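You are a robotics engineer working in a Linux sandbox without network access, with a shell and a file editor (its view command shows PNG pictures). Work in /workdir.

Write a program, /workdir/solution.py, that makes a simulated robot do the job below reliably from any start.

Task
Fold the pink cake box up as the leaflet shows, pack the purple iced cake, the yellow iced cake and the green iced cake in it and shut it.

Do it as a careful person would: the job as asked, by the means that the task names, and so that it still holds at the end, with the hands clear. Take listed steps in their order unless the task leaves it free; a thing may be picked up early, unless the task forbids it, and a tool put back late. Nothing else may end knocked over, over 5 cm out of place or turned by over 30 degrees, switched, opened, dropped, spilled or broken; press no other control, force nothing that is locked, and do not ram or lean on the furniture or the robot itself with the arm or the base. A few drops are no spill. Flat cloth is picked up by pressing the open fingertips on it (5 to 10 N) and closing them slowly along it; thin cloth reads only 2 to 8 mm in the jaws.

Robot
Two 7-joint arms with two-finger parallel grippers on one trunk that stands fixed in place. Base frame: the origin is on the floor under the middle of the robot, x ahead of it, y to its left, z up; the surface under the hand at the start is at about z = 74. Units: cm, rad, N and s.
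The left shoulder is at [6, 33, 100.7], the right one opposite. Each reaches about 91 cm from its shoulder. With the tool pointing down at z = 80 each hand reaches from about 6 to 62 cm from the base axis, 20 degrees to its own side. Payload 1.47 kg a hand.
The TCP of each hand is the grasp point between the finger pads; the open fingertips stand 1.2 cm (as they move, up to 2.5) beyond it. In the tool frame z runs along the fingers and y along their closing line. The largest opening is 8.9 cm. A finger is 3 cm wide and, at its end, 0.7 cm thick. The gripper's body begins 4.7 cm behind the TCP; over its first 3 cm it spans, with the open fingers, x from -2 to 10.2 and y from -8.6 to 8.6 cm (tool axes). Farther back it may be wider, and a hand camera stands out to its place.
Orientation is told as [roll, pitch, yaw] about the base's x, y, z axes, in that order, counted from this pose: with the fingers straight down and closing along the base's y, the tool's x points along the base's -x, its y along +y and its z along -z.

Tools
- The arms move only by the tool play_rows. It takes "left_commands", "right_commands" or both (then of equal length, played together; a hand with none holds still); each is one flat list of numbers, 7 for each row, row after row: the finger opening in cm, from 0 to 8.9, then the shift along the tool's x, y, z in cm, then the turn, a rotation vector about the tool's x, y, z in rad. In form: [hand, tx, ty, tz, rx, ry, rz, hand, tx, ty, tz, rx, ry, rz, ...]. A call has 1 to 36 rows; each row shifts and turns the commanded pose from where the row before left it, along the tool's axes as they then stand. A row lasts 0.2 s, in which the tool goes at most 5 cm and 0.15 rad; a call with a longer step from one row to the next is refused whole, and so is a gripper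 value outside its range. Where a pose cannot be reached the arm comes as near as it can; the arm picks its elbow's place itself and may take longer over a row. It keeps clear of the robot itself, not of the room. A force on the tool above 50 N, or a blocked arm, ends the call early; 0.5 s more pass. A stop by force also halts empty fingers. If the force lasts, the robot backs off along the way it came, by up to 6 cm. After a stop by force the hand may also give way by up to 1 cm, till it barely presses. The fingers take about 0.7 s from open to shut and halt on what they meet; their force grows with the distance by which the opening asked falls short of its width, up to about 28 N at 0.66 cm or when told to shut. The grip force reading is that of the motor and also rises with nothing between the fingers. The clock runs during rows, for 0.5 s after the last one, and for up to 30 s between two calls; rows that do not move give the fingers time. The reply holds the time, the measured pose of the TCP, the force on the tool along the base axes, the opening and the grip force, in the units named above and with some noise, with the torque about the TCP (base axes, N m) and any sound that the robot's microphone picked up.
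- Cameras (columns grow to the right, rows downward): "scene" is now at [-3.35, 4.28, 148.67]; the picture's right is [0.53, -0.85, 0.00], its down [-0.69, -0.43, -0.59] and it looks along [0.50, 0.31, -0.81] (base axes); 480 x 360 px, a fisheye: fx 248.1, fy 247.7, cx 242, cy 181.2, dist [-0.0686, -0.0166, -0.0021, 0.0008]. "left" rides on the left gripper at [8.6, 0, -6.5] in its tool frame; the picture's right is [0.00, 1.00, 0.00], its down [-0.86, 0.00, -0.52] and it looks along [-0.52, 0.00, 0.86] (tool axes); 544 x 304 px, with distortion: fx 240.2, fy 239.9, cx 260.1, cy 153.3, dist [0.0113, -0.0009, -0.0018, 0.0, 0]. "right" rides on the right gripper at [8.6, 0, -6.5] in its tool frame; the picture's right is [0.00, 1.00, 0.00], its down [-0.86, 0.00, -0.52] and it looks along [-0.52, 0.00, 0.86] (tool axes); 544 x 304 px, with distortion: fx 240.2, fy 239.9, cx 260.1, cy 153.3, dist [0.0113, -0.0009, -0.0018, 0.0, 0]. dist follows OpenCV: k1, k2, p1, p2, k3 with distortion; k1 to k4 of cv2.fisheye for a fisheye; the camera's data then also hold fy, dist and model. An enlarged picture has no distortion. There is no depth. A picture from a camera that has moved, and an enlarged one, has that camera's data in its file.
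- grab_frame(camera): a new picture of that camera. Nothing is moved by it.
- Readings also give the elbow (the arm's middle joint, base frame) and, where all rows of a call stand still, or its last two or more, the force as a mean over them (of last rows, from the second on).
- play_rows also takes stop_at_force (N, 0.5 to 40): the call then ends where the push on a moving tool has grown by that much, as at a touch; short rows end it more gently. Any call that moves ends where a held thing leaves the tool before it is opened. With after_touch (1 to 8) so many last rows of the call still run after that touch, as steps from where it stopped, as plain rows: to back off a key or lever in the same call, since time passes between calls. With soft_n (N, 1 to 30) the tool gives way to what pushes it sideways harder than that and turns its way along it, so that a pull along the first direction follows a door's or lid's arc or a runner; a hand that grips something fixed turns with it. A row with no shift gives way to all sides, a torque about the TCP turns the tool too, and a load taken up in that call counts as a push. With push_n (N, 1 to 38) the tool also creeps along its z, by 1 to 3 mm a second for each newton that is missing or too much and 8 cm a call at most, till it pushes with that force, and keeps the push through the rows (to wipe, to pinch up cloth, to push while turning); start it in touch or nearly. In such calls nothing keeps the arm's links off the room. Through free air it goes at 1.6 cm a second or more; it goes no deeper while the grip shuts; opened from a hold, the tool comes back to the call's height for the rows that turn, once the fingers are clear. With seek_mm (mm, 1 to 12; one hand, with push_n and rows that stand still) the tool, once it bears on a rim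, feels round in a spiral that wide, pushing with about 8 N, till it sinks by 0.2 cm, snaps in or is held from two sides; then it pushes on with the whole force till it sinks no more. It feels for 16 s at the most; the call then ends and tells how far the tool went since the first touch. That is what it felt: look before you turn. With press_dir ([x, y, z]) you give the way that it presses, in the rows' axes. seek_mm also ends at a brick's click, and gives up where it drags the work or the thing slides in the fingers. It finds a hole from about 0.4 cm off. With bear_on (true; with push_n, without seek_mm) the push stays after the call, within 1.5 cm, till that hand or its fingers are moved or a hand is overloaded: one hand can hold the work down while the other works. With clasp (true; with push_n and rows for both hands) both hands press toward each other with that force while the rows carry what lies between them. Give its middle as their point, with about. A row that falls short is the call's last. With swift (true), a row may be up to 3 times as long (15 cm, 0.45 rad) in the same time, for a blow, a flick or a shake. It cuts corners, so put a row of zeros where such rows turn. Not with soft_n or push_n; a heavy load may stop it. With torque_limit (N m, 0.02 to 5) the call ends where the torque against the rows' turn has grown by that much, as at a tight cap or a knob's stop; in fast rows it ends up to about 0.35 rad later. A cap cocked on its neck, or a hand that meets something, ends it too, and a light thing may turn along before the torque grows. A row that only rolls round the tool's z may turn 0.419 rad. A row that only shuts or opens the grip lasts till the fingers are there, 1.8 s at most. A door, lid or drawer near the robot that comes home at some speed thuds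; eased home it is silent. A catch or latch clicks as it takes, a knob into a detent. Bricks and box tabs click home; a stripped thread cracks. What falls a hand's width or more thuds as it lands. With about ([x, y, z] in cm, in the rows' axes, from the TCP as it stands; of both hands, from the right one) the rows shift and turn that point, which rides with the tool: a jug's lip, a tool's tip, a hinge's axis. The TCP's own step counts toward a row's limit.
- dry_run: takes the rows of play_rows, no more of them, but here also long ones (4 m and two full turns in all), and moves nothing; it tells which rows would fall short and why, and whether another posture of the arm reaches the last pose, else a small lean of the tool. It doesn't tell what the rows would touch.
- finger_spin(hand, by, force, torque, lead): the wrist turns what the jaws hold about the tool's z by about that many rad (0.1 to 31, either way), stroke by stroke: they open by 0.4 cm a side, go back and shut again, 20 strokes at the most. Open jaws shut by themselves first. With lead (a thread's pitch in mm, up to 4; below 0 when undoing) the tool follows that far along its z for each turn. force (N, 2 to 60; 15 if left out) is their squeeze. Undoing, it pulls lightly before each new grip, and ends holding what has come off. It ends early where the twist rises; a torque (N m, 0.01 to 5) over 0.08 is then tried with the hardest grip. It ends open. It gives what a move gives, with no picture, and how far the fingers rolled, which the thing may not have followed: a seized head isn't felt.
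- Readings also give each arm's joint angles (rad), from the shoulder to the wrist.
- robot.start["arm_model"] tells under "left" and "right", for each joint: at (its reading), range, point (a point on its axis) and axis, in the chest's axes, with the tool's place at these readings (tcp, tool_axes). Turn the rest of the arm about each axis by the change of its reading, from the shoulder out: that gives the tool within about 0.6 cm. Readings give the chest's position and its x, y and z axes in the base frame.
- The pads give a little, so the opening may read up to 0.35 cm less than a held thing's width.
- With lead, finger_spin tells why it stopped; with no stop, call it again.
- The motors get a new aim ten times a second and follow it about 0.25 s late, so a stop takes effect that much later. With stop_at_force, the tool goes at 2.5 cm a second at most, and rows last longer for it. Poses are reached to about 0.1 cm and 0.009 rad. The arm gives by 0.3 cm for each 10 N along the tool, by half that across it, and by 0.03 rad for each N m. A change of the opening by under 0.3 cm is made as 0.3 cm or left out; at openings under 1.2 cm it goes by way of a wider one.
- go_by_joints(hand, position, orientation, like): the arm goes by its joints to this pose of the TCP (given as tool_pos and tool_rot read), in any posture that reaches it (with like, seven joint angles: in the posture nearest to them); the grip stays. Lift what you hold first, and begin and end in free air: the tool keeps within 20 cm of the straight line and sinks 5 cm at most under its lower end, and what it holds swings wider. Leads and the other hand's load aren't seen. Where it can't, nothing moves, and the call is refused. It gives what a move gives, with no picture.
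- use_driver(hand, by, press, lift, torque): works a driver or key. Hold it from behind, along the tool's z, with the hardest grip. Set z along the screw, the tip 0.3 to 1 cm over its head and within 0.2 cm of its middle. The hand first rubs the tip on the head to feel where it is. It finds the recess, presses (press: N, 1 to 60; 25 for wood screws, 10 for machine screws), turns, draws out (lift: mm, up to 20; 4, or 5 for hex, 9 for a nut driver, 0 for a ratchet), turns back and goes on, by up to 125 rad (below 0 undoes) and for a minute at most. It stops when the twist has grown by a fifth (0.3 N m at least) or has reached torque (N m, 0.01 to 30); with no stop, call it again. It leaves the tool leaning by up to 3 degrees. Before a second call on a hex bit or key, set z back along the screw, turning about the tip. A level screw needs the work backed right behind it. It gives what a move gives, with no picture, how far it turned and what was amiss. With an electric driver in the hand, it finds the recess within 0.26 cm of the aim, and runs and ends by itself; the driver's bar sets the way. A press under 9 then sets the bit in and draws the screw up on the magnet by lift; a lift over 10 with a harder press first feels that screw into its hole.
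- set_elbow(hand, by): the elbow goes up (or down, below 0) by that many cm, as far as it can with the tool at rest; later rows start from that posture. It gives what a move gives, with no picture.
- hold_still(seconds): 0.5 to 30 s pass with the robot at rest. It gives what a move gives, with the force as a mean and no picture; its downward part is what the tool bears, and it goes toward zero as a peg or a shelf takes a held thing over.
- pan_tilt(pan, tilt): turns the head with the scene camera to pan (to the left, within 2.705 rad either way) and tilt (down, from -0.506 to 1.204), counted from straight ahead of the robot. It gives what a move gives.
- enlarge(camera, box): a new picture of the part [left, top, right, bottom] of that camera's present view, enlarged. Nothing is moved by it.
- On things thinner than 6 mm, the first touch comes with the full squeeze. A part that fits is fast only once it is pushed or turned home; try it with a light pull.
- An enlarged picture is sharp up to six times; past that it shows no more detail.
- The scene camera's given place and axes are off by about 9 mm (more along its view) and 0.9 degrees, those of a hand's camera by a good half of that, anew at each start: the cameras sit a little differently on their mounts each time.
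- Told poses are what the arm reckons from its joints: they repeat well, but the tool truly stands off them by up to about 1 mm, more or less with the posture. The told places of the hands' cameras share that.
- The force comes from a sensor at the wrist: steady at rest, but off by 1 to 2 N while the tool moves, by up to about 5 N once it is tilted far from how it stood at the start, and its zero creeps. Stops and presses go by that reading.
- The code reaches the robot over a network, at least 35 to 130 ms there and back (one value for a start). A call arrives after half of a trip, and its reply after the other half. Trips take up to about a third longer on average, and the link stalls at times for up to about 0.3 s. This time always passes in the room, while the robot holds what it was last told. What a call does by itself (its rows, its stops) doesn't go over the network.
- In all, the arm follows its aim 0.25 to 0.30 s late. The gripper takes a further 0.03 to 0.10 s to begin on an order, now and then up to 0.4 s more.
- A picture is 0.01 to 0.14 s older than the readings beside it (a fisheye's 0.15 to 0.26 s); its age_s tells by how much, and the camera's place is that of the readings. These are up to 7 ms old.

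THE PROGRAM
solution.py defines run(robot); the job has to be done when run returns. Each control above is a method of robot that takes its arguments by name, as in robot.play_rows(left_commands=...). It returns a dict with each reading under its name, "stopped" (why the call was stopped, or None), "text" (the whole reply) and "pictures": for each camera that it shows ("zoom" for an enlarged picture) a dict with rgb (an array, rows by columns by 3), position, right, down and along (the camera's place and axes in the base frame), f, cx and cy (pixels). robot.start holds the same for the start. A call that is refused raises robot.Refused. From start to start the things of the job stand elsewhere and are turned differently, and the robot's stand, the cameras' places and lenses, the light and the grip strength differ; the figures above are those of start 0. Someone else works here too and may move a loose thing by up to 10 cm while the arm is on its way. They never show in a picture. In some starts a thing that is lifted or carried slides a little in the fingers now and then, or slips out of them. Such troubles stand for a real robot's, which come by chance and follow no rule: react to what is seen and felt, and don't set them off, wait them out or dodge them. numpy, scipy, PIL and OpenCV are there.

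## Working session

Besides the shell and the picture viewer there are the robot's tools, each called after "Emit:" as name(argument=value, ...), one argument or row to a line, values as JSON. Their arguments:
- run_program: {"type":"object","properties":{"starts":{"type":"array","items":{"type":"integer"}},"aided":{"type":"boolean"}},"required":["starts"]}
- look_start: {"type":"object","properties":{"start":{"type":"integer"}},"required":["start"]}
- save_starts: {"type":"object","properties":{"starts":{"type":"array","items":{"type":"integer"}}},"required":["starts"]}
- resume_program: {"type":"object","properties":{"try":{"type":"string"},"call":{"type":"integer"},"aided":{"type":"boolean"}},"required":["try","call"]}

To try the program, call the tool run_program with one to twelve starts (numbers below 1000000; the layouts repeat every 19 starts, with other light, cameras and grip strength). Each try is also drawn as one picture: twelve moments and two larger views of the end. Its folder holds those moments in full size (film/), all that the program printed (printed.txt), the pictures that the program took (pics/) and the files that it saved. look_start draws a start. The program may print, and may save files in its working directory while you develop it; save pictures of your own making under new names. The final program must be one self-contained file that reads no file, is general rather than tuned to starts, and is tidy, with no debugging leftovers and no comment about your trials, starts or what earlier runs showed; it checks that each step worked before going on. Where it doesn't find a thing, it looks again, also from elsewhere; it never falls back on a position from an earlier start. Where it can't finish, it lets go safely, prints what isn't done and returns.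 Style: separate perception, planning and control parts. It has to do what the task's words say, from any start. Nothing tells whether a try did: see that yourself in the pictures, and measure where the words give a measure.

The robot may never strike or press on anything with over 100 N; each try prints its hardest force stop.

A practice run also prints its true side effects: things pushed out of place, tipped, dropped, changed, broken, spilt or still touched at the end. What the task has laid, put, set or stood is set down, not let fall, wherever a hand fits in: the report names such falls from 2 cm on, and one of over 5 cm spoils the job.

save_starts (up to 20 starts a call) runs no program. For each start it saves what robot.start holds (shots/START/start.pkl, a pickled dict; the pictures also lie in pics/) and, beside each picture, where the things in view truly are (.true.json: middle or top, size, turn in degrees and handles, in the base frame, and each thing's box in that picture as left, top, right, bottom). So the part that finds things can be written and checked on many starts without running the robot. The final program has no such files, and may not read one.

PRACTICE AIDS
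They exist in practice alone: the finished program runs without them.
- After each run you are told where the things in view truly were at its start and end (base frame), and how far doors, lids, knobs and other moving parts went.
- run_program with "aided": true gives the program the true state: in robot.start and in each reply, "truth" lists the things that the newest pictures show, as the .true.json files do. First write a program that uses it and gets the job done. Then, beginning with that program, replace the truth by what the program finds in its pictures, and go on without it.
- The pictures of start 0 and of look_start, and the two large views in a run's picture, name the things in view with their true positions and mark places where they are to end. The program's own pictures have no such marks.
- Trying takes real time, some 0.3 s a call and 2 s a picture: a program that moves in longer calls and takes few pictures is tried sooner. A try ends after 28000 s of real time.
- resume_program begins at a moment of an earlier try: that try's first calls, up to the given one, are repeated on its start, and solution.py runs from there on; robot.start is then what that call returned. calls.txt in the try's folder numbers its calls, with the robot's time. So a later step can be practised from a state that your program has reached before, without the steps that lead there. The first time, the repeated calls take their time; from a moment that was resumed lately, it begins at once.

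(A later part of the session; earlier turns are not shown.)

```bash
cd /workdir; ls runs/091_start1051/ runs/091_start1051/pics | head -60; cat runs/091_start1051/printed.txt; cat runs/091_start1051/calls.txt | cut -c1-170 | head -80
```

```text
runs/091_start1051/:
calls.txt
film
film.png
pics
printed.txt
solution.py

runs/091_start1051/pics:
000_left.json
000_left.png
000_right.json
000_right.png
000_scene.json
000_scene.png
003_scene.json
003_scene.png
016_left.json
016_left.png
020_left.json
020_left.png
023_left.json
023_left.png
024_scene.json
024_scene.png
028_left.json
028_left.png
029_zoom.json
029_zoom.png
034_right.json
034_right.png
038_right.json
038_right.png
039_scene.json
039_scene.png
041_scene.json
041_scene.png
042_zoom.json
042_zoom.png
043_scene.json
043_scene.png
044_scene.json
044_scene.png
045_scene.json
045_scene.png
050_left.json
050_left.png
052_right.json
052_right.png
053_zoom.json
053_zoom.png
054_scene.json
054_scene.png
058_left.json
058_left.png
062_left.json
062_left.png
065_left.json
065_left.png
074_left.json
Could not slide the blank into place: there is no free spot for a cake
Could not slide the blank into place: there is no free spot for a cake
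Could not slide the blank into place: there is no free spot for a cake
Could not slide the blank into place: there is no free spot for a cake
Could not slide the blank into place: stopped in row 6 (left hand): the arm was blocked (forearm on something outside); the commanded pose is now the measured one
Could not slide the blank into place: stopped (left hand): the arm was blocked (forearm on something outside); the commanded pose is now the measured one
Not done: slide the blank into place, fold the near side, fold the far side, fold the far back ear, fold the near back ear, fold the far front ear, fold the near front ear, raise the front wall, roll the inner wall over the ears, fold the near wing, fold the far wing, fold the flap, raise the back wall, pack the purple cake, pack the yellow cake, pack the green cake, check the packing, shut the lid
1 1.1 s pan_tilt
2 2.2 s hold_still
3 2.3 s grab_frame
4 7.1 s go_by_joints
5 8.9 s play_rows
6 12.4 s go_by_joints
7 18.2 s play_rows
8 21.6 s play_rows
9 23.2 s play_rows
10 24.8 s play_rows
11 25.9 s go_by_joints
12 27.0 s hold_still
13 27.0 s grab_frame
14 29.6 s go_by_joints
15 30.6 s hold_still
16 30.7 s grab_frame
17 32.7 s go_by_joints
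18 33.8 s hold_still
19 33.9 s grab_frame
20 34.0 s grab_frame
21 39.3 s go_by_joints
22 40.4 s hold_still
23 40.5 s grab_frame
24 40.6 s enlarge
25 45.4 s go_by_joints
26 48.1 s go_by_joints
27 49.2 s hold_still
28 49.3 s grab_frame
29 52.6 s go_by_joints
30 53.7 s hold_still
31 53.8 s grab_frame
32 53.9 s grab_frame
33 56.9 s go_by_joints
34 57.0 s grab_frame
35 57.0 s enlarge
36 57.8 s grab_frame
37 58.8 s grab_frame
38 59.7 s grab_frame
39 64.6 s play_rows
40 65.5 s play_rows
41 66.5 s hold_still
42 66.6 s grab_frame
43 67.7 s hold_still
44 67.8 s grab_frame
45 67.8 s enlarge
46 68.0 s grab_frame
47 69.2 s play_rows
48 70.9 s go_by_joints
49 72.0 s hold_still
50 72.1 s grab_frame
51 73.5 s play_rows
52 74.6 s hold_still
53 74.7 s grab_frame
54 76.6 s play_rows
55 77.6 s hold_still
56 77.7 s grab_frame
57 79.6 s play_rows
58 80.4 s play_rows
59 81.7 s play_rows
60 82.7 s hold_still
61 83.8 s hold_still
62 84.9 s hold_still
63 84.9 s grab_frame
64 86.2 s hold_still
65 87.2 s hold_still
66 89.9 s play_rows
67 91.1 s play_rows
68 93.1 s play_rows
69 94.5 s play_rows
70 96.0 s go_by_joints
71 96.9 s play_rows
72 97.9 s hold_still
73 98.0 s grab_frame
74 99.1 s hold_still
75 99.2 s grab_frame
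76 99.2 s enlarge
77 99.4 s grab_frame
78 101.1 s play_rows
79 102.7 s go_by_joints
80 103.8 s hold_still
```

```bash
cd /workdir; cat src/p3.py
```

```text
# ======================================================================================================
# Planning
# ======================================================================================================

# A hand's pose: the point between the fingertips, the tool's axes and the opening. None means "as before".
Pose = namedtuple('Pose', 'tip rot gap', defaults=(None, None, None))
STAY = Pose()
POINTING_DOWN = np.diag([-1.0, 1.0, -1.0])
CAMERA_PLACE, CAMERA_AXIS = vec(8.6, 0, -6.5), vec(-0.52, 0, 0.854)
WRIST = 24.7            # from the TCP back to the wrist
REACH = 69.5            # from the shoulder to the wrist


def stance(yaw, lean=0, toward=0):
    """Tool axes with the wrist leant toward a bearing. At yaw -180 the jaws close along y, the camera at +x."""
    return turn(level(toward + 90), lean) @ turn(UP, yaw) @ POINTING_DOWN


def tip_length(gap):
    """How far the fingertips stand beyond the TCP."""
    return np.sqrt(30.25 - (gap / 2 - 0.92) ** 2) - 2.96


def wrist(pose):
    return pose.tip - (tip_length(pose.gap) + WRIST) * pose.rot[:, 2]


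def within_reach(pose, shoulder):
    """The pose, leant about its tip toward the shoulder as far as the arm's length asks."""
    for _ in range(4):
        stretch = wrist(pose) - shoulder
        axis = np.cross(pose.rot[:, 2], stretch) / norm(stretch) * max(0, norm(stretch) - REACH) / WRIST
        pose = pose._replace(rot=Rotation.from_rotvec(axis).as_matrix() @ pose.rot)
    return pose


def trace(start, ways, step, swing):
    """Cut the straight lines through some poses into rows."""
    path = []
    for way in ways:
        end = Pose(*[old if new is None else new for old, new in zip(start, way)])
        shift, opening = end.tip - start.tip, end.gap - start.gap
        twist = Rotation.from_matrix(start.rot.T @ end.rot).as_rotvec()
        count = int(max(norm(shift) / step, norm(twist) / swing, abs(opening) / 2.5)) + 1
        path += [Pose(start.tip + t * shift, start.rot @ Rotation.from_rotvec(t * twist).as_matrix(),
                      start.gap + t * opening) for t in np.arange(1, count + 1) / count]
        start = end
    return path


class Arm:
    """An arm's kinematics, for choosing postures with the elbow up and the joints off their limits."""

    def __init__(self, start, side):
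        model, chest, axes = start['arm_model'][side], vec(*start['chest position']), vec(*start['chest axes'])
        self.zero, (self.lowest, self.highest) = vec(*model['at']), vec(*model['range']).T
        self.points, self.axes = chest + model['point'] @ axes, model['axis'] @ axes
        self.tcp, self.rot = chest + model['tcp'] @ axes, (model['tool_axes'] @ axes).T
        self.shoulder = self.points[0]

    def forward(self, joints):
        turns = Rotation.from_rotvec(self.axes * (joints - self.zero)[:, None]).as_matrix()
        rot, shift, points, axes = np.eye(3), np.zeros(3), np.zeros((7, 3)), np.zeros((7, 3))
        for i in range(7):
            points[i], axes[i] = rot @ self.points[i] + shift, rot @ self.axes[i]
            rot = rot @ turns[i]
            shift = points[i] - rot @ self.points[i]
        return rot @ self.tcp + shift, rot @ self.rot, points, axes

    def swivel(self, joints):
        shoulder, _, _, elbow, wrist = self.forward(joints)[2][:5]
        along = (wrist - shoulder) / norm(wrist - shoulder)
        top = UP - along * along[2]
        return np.arctan2((elbow - shoulder) @ np.cross(top, along), (elbow - shoulder) @ top)

    def solve(self, tcp, rot, swivel, joints):
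        for _ in range(30):
            at, axes_at, points, axes = self.forward(joints)
            now = self.swivel(joints)
            error = np.r_[(tcp - at) / 30, Rotation.from_matrix(rot @ axes_at.T).as_rotvec(), swivel - now]
            if np.abs(error).max() < 1e-3:
                return wrap(joints, -np.pi, 2 * np.pi)
            swivel_slope = [(self.swivel(joints + 1e-4 * step) - now) / 1e-4 for step in np.eye(7)[:4]] + [0] * 3
            slope = np.vstack([np.cross(axes, at - points).T / 30, axes.T, swivel_slope])
            change = slope.T @ np.linalg.solve(slope @ slope.T + 1e-4 * np.eye(7), error)
            joints = joints + change * min(1, 0.5 / np.abs(change).max())
        return None

    def posture(self, tcp, rot, present, wall, may_flip):
        """The best joint angles for a pose. A forearm that is rolled over swings wide on its way there and back."""
        x, y, _ = tcp - WRIST * rot[:, 2] - self.shoulder
        best = (np.inf, None)
        for swivel in (0, -20, 20, -40):
            for bend in ((0, 0.9), (0, -0.7), (1.4, 0.7), (-1.4, 0.7)):
                if best[0] < abs(swivel) / 40:
                    continue
                guess = vec(np.arctan2(y, x) * self.axes[0, 2], 0.4, 0, 1.9, *bend, 0)
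                joints = self.solve(tcp, rot, np.radians(swivel), guess)
                margin = 0 if joints is None else np.minimum(joints - self.lowest, self.highest - joints).min()
                if margin > 0.05 and (may_flip or joints[5] > 0):
                    cost = (abs(swivel) / 40 + 6 * max(0, 0.5 - margin) + 0.1 * np.abs(joints - present).sum()
                            + np.interp(abs(joints[4]), (0, 1.9, 3), (0, 0.57, 8)) + 3 * max(0, 0.4 - abs(joints[5]))
                            + max(0, self.forward(joints)[2][2:, 1].max() + 12 - wall))
                    best = min(best, (cost, joints), key=lambda option: option[0])
        return best[1]


def passing_height(box, start, end):
    """How high a fingertip has to go between two points (box frame): over a raised lid that is near its way."""
    corners = box.frame.to_local(np.concatenate([slab[0] for slab in box.slabs().values()]))
    near = norm((np.linspace(start, end, 12)[:, None] - corners)[..., :2]).min(0) < 11
    top = corners[near, 2].max(initial=0)
    return top + 6 if top > 10 else 0


def view_pose(target, bearing, height, shoulder):
    """A pose whose camera looks at the target from that bearing, or from as near to it as the arm reaches."""
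    rot, camera = stance(bearing - 180), target + height * (UP + 0.6 * level(bearing))
    stretch = camera - rot @ (CAMERA_PLACE + WRIST * UP) - shoulder
    camera = camera - stretch * (1, 1, 0) * max(0, 1 - (REACH - 3.5) / norm(stretch))
    rot = Rotation.from_rotvec(np.cross(rot @ CAMERA_AXIS, (target - camera) / norm(target - camera))).as_matrix() @ rot
    return Pose(camera - rot @ (CAMERA_PLACE - tip_length(8.9) * UP), rot, 8.9)


# ------------------------------------------------------------------------------ laying out the table

def work_frame(table, height):
    """Where the box is folded: in reach of both hands, with room for them all round."""
    y = min(table.left - 47, max(8, table.right + 28))
    x = max(table.front + 15, min(47, table.far - 28, 54 - 0.6 * y))
    return Frame(x, y, height)


def slide_path(start, goal, table):
    """The frames that the blank goes through: it shifts to the goal early, while it turns about its middle."""
    swing, first, last = wrap(goal.yaw - start.yaw), start.to_world(MIDDLE), goal.to_world(MIDDLE)
    frames = [start]
    for t in np.linspace(0, 1, int(max(abs(swing) / 3, norm(last - first) / 0.4)) + 3)[1:]:
        yaw = start.yaw + t * swing
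        frame = Frame(*(first + min(1, 2.5 * t) * (last - first) - turn(UP, yaw) @ MIDDLE), yaw)
        frame.origin[0] -= max(0, frame.to_world(BLANK)[:, 0].max() + 2 - table.far)
        frames.append(frame)
    return frames


def first_stroke(frames):
    """As many of the frames as the hands can take the blank through before they step round or creep off it."""
    travel = np.cumsum([before.distance(after) for before, after in zip(frames, frames[1:])])
    return frames[:np.searchsorted(travel, travel[-1] / np.ceil(travel[-1] / 22)) + 2]


def slide_spots(frames, wall):
    """Where on the blank the left and the right fingertip press to take it through these frames: on opposite
    outer panels, as nearly side by side as can be."""
    pairs = vec(((0, 25), (0, -13.7)), ((10.9, 8.7), (-10.9, -9)), ((-10.9, 8.7), (10.9, -9)), ((11.2, 0), (-11.2, 0)))
    pairs = np.pad(np.vstack([pairs, pairs[:, ::-1]]), ((0, 0), (0, 0), (0, 1)))

    def merit(pair):
        left, right = np.transpose([frame.to_world(pair)[:, 1] for frame in frames])
        return (left - right).min() / norm(pair[0] - pair[1]) - max(0, left.max() + 14 - wall)

    return dict(zip((LEFT, RIGHT), max(pairs, key=merit)))


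def slide_poses(frames, spot, shoulder):
    """A fingertip's poses on that spot, in the world. It turns with the blank. It creeps on the card, so it begins
    a little behind the spot and ends a little beyond the goal."""
    halfway = frames[len(frames) // 2]
    drag = (frames[-1].to_world(spot) - frames[0].to_world(spot)) @ halfway.rot
    spot = spot - drag / max(10, norm(drag))
    farthest = max(frames, key=lambda frame: norm(frame.to_world(spot) - shoulder))
    upright = Pose(farthest.to_world(spot), stance(farthest.yaw - halfway.yaw - 180), 0)
    rot = farthest.rot.T @ within_reach(upright, shoulder).rot
    spot = spot + np.clip(12 * rot[:, 2], -1, 1) * (1, 1, 0)
    poses = [Pose(frame.to_world(spot), frame.rot @ rot, 0) for frame in frames]
    last_step = poses[-1].tip - poses[-2].tip
    return poses + [Pose(poses[-1].tip + 0.6 * last_step / (norm(last_step) + 1e-6), poses[-1].rot, 0)]


def out_of_the_way(points, frames, margin=0.0):
    """Which points lie clear of the sliding blank, and of the hands that fold it in its last frame."""
    x, y, _ = frames[-1].to_local(points).T
    clear = (y > 32.5 + margin) | ((y < -20 - margin) & (np.abs(x) > 7 + margin))
    bearings = np.transpose([level(bearing) for bearing in range(0, 360, 10)])
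    for frame in frames:
        clear &= (frame.to_local(points) @ bearings - (BLANK @ bearings).max(0)).max(-1) > 3.8 + margin
    return clear


# --------------------------------------------------------------------------------- carrying the cakes

SLOTS = [vec(x, 0.6, 2 * HALF) for x in (-4.95, 0, 4.95)]
CARRY, OVER_WALL = 3.0, WALL + 2.1      # heights of a carried cake's foot; it may slide down in the fingers


class Grasp(namedtuple('Grasp', 'yaw lean lengthwise')):
    """A way to hold a cake: by its ends or by its sides, with the hand leant away from its camera."""

    @property
    def shut(self):
        return 5.4 if self.lengthwise else 3.75

    @property
    def height(self):
        return max(0.6, 0.3 + 1.5 * abs(sin(self.lean)))

    @property
    def fits_tray(self):
        return self.lengthwise and not self.lean

    def at(self, foot):
        return Pose(foot + self.height * UP, stance(self.yaw, self.lean, self.yaw), self.shut + 2.6)


class Surroundings:
    """What a hand at a cake has to keep clear of, in the world: wall, leaflet, the other cakes and raised panels."""
    BODY = vec(*[(x, y * side, -7.2) for x, y in ((10.2, 1.6), (2, 8.6), (-2, 8.6)) for side in (-1, 1)], (-6, 0, -15))

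    def __init__(self, table, shoulder, box, cakes):
        self.table, self.shoulder, self.cakes = table, shoulder, vec(*[cake.centre for cake in cakes])
        edges = np.vstack([np.vstack(np.linspace(face, np.roll(face, 1, 0), 12)) for face, _ in box.slabs().values()])
        heights = edges[:, 2] - box.frame.origin[2]
        self.low, self.high = edges[heights > 1], edges[heights > 6]

    def room(self, pose):
        def distance(parts, points):
            return norm((parts[:, None] - points)[..., :2]).min(initial=np.inf)

        corners = vec(*[(x, y * (pose.gap / 2 + 0.8), 0) for x in (-1.5, 1.5) for y in (-1, 1)])
        fingers, body = pose.tip + corners @ pose.rot.T, pose.tip + self.BODY @ pose.rot.T
        stretch = wrist(pose) + CARRY * UP - self.shoulder
        crank = np.cross(pose.rot[:, 2], np.cross(stretch / norm(stretch) - 1.8 * UP, pose.rot[:, 2]))
        forearm = wrist(pose) - 7.6 * crank / norm(crank)
        return min(self.table.wall - body[:, 1].max(), self.table.wall - 10.5 - forearm[1],
                   self.table.far - body[:, 0].max(), REACH + 1 - norm(stretch), distance(fingers, self.cakes) - 3,
                   distance(fingers, self.low), distance(body, self.high) - 1.5)

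    def grasp(self, cake):
        """Take the cake by its ends with an upright hand if there is room for that."""
        def merit(grasp):
            return (min(self.room(grasp.at(cake.centre)), 1.5) + 0.7 * grasp.lengthwise - abs(grasp.lean) / 40
                    - abs(grasp.yaw + 180) / 1000)

        forearm = heading(*(cake.centre - self.shoulder)[:2])
        bearings = [wrap(cake.yaw + 90 * quarter) for quarter in range(4)]
        return max((Grasp(bearing - 180, lean, bool(quarter % 2)) for quarter, bearing in enumerate(bearings)
                    for lean in (0, -12, 12, 24, 36) if abs(wrap(bearing - forearm)) < 150), key=merit)

    def allows(self, grasp, cake):
        """Whether there is room for that grasp, or at least about as much as for the best one."""
        return self.room(grasp.at(cake.centre)) > min(1, self.room(self.grasp(cake).at(cake.centre)) - 0.3)

    def parking_spot(self, cake, grasp, frames):
        """The nearest free spot on this hand's side of the box, from which the cake can go straight to the tray."""
        spots = self.table.free_spots(6)
        spots = spots[out_of_the_way(spots, frames, 1.5) & (frames[-1].to_local(spots)[:, 1] * self.shoulder[1] > 0)]
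        for spot in spots[np.argsort(norm(spots - cake.centre))]:
            if norm(spot - self.cakes).min() > 8 and self.room(grasp.at(spot)) > 1:
                later = self.grasp(cake._replace(centre=spot))
                if later.fits_tray and self.room(later.at(spot)) > 1.7:
                    return spot
        raise Trouble('there is no free spot for a cake')


def route_to_slot(start, slot, side):
    """Way points of a cake's foot (box frame): low over the table and round the raised lid, to beside the wall.
    The hand has room to turn at the second one."""
    if side == LEFT:
        lane = np.clip(start[1], 30, 35)
        return vec((start[0], lane, start[2]), (15.5, lane, CARRY), (15.5, slot[1], CARRY))
    return vec((start[0], -16, start[2]), (slot[0], -16, CARRY), (slot[0], -15, CARRY))


def crossing_wall(start, slot):
    """From beside the wall: up, across to the slot, and down again so that a cake that slips does not fall far."""
    return [vec(*start[:2], OVER_WALL), vec(*slot[:2], OVER_WALL), vec(*slot[:2], CARRY)]


# ------------------------------------------------------------------------------------ folding strokes

# One hand holds the box down while the other folds: which hand, where, how it stands and how it pulls.
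Hold = namedtuple('Hold', 'side spot rot pull')
FLOOR_FAR = Hold(LEFT, vec(2, 0, 0), stance(-180, 45, 60), vec(5, 0))
FLOOR_NEAR = Hold(RIGHT, vec(-1, 0, 0), stance(-30, 45, -120), vec(-5, 0))
FLOOR_BACK = Hold(LEFT, vec(0, 2.5, 0), stance(-180, 38, 90), vec(0, 0))
LID_FAR = Hold(RIGHT, vec(2, 17.5, 0), stance(-180, 45, -80), vec(5, 0))
LID_NEAR = Hold(RIGHT, vec(-2, 17.5, 0), stance(-180, 45, -100), vec(-5, 0))
LID_BACK = Hold(RIGHT, vec(0, 12.5, 0), stance(-180, 42, -90), vec(0, -4))


def holding_force(spot, shoulder):
    """How hard a hand presses on a spot of the world: less at full stretch, where the arm sags under the load."""
    return 30 * min(1, (72 / norm((spot - shoulder)[:2])) ** 2)


# A crease keeps half of its bend, and a little more if it is held there for some seconds. The flap is left
# short of square, so that it bears on the inner wall and keeps the lid shut.
Fold = namedtuple('Fold', 'hold yaw bend dwell least')
FOLDS = {
    'near side': Fold(FLOOR_FAR, -270, 151, 8, 84),
    'far side': Fold(FLOOR_NEAR, -90, 148, 8, 84),
    'far back ear': Fold(FLOOR_NEAR, -90, 150, 8, 70),
    'near back ear': Fold(FLOOR_NEAR, -90, 150, 8, 70),
    'far front ear': Fold(FLOOR_BACK, -270, 153, 8, 70),
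    'near front ear': Fold(FLOOR_BACK, -270, 153, 8, 70),
    'near wing': Fold(LID_FAR, -90, 153, 8, 84),
    'far wing': Fold(LID_NEAR, -90, 153, 8, 84),
    'flap': Fold(LID_BACK, -180, 120, 0.5, 50),
}


class Lever:
    """Poses in which the pad of the outer finger works on a panel that turns about a level hinge."""
    GAP = 3.0

    def __init__(self, name, yaw, length=None):
        panel = PANELS[name]
        self.hinge, self.outward, self.ground = panel.hinge, panel.outward, 0.2
        self.length = length or ((panel.outline - panel.hinge) @ panel.outward).max()
        self.rot = stance(yaw, 10, heading(*panel.outward[:2]))
        self.pad = self.rot[:, 1] * np.sign(self.rot[:, 1] @ self.outward) * self.GAP / 2

    def at(self, out, up):
        return Pose(self.hinge + out * self.outward + up * UP - self.pad, self.rot, self.GAP)

    def place(self, pose):
        point = pose.tip + self.pad - self.hinge
        return vec(point @ self.outward, point[2])

    def under_edge(self, angle, depth=0.9, shortening=0):
        out, up = (self.length - shortening) * ray(angle)
        return self.at(out + 0.18 * depth, max(up - depth, self.ground))

    def on_face(self, angle):
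        return self.at(*((self.length - 0.9) * ray(angle) + 0.15 * ray(angle - 90) + (0, HALF)))


def ear_pose(name, yaw, angle, gap=0, up=0):
    """The shut fingers against the outer face of an ear that stands at that angle. They rise a little on the way,
    so that the ear's end does not catch on the floor."""
    mirror = np.sign(PANELS[name].hinge)
    along, face = mirror * level(90 + angle), mirror * level(angle)
    lean, upright = np.interp(angle, (45, 90), (8, 0)), stance(yaw)
    finger = 1.5 * abs(face @ upright[:, 0]) + (1.15 + 0.016 * lean) * abs(face @ upright[:, 1])
    tip = mirror * (HALF_WIDTH, 6.4, 0) + 3.4 * along + (HALF + gap + finger) * face + (0.8 + up - 0.018 * lean) * UP
    return Pose(tip, stance(yaw, lean, 90 - 90 * mirror[0]), 0)


# The front wall is rolled in the plane x = 0; points are (y, z) from its foot.

def jaws(outer, inner):
    """The pose that puts the two fingertips at these points."""
    y, z = (outer + inner) / 2
    return Pose(vec(0, y - HALF_DEPTH, z), stance(-180, heading(*(inner - outer)), -90), norm(inner - outer))


def on_inner_wall(wall, roll, distance, lean=0):
    """Where the inner fingertip bears on the inner wall, rolled that far from a front wall at that angle."""
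    chain = WALL * ray(180 - wall) + 0.65 * ray(180 - wall - min(0.8 * roll, 88)) + distance * ray(180 - wall - roll)
    return chain + (0, HALF) + (HALF + 0.65 * max(0, sin(wall + roll + lean))) * ray(270 - wall - roll)


def one_finger(point, lean):
    return jaws(point - 4.4 * ray(lean), point)


def pushing_over():
    """The inner fingertip stands the front wall up and tips the inner wall over the ears."""
    stages = [(wall, wall / 8, 58) for wall in (45, 60, 75, 90)] + [(91, 35, 58), (91, 60, 52), (91, 85, 40),
                                                                    (90, 110, 25)]
    return [one_finger(vec(-11, 12), 55), one_finger(vec(-11, 5.2), 58),
            *[one_finger(on_inner_wall(wall, roll, 2.9, lean), lean) for wall, roll, lean in stages]]


def regaining_wall():
    """The outer pad stands up a wall that was rolled and has sprung back."""
    outer = [vec(-4.5, 9), vec(-4.5, 1), vec(-2.4, 1.2), vec(-1.2, 1.9), vec(-0.5, 2.4), vec(-HALF, 2.6)]
    return [jaws(point, point + 7.2 * ray(25)) for point in outer] + [straddle(89, 110, 2.6, 3.2)]


def straddle(wall, roll, height, distance):
    return jaws(vec(0, HALF) + height * ray(180 - wall) + HALF * ray(270 - wall), on_inner_wall(wall, roll, distance))


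def squeeze(gap, height):
    return jaws(vec(-HALF, height), vec(gap - HALF, height))


# The lid is worked in the same plane; points are (y, z) in the box frame.

def on_lid(wall, lid, distance, off=HALF):
    return vec(HALF_DEPTH, HALF) + WALL * ray(wall) + distance * ray(wall + lid) + off * ray(wall + lid - 90)


def lifting_flap(angle):
    """The jaws hold the flap and have raised the lid's end to that angle."""
    lean = 0.42 * angle
    return Pose(vec(0, *(on_lid(0.8 * angle, 0.27 * angle, LID, 0) + 1.47 * ray(90 + lean))), stance(-180, lean, -90))


def pushing_lid(wall, lid, distance=10.4):
    """The shut fingers behind the lid: as a ramp under its end at first, then with their tip on its face."""
    lean = np.interp(wall + lid, (15, 60), (28, 45))
    if wall + lid + lean < 90:
        tip = on_lid(wall, lid, LID + HALF) - 0.9 * ray(180 - lean) - (LID + HALF - distance) * ray(90 - lean)
    else:
        tip = on_lid(wall, lid, distance) + 0.65 * ray(-lean) * np.sign(sin(wall + lid + lean))
    return Pose(vec(0, *tip), stance(-180, lean, 90), 0)


def swinging_lid(bent):
    """The stroke that stands the back wall up and then takes the lid to 60 degrees. A lid that has been bent
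    before gives way sooner than the wall does, so it is pushed near its hinge and drawn forward."""
    if bent:
        stages = [(45, 25, 3.2), (65, 35, 2), (90, 45, 1.5), (90, 52, 2), (90, 58, 3), (90, 60, 6.7)]
    else:
        stages = [(38, 5), *[(wall, wall / 8) for wall in range(45, 91, 5)],
                  *[(90, lid, np.interp(lid, (15, 60), (10.4, 6.7))) for lid in range(15, 61, 5)]]
    return [pushing_lid(*stage) for stage in stages]


def guiding_flap(lid, flap, distance, gap=0):
    """The shut fingers bend the flap in, with the back wall upright and the lid at that angle."""
    angle = 90 + lid + flap
    point = on_lid(90, lid, LID, 0) + distance * ray(angle) + (HALF + gap) * ray(angle - 90)
    return Pose(vec(0, *(point - 0.65 * ray(55))), stance(-180, 55, -90), 0)
```

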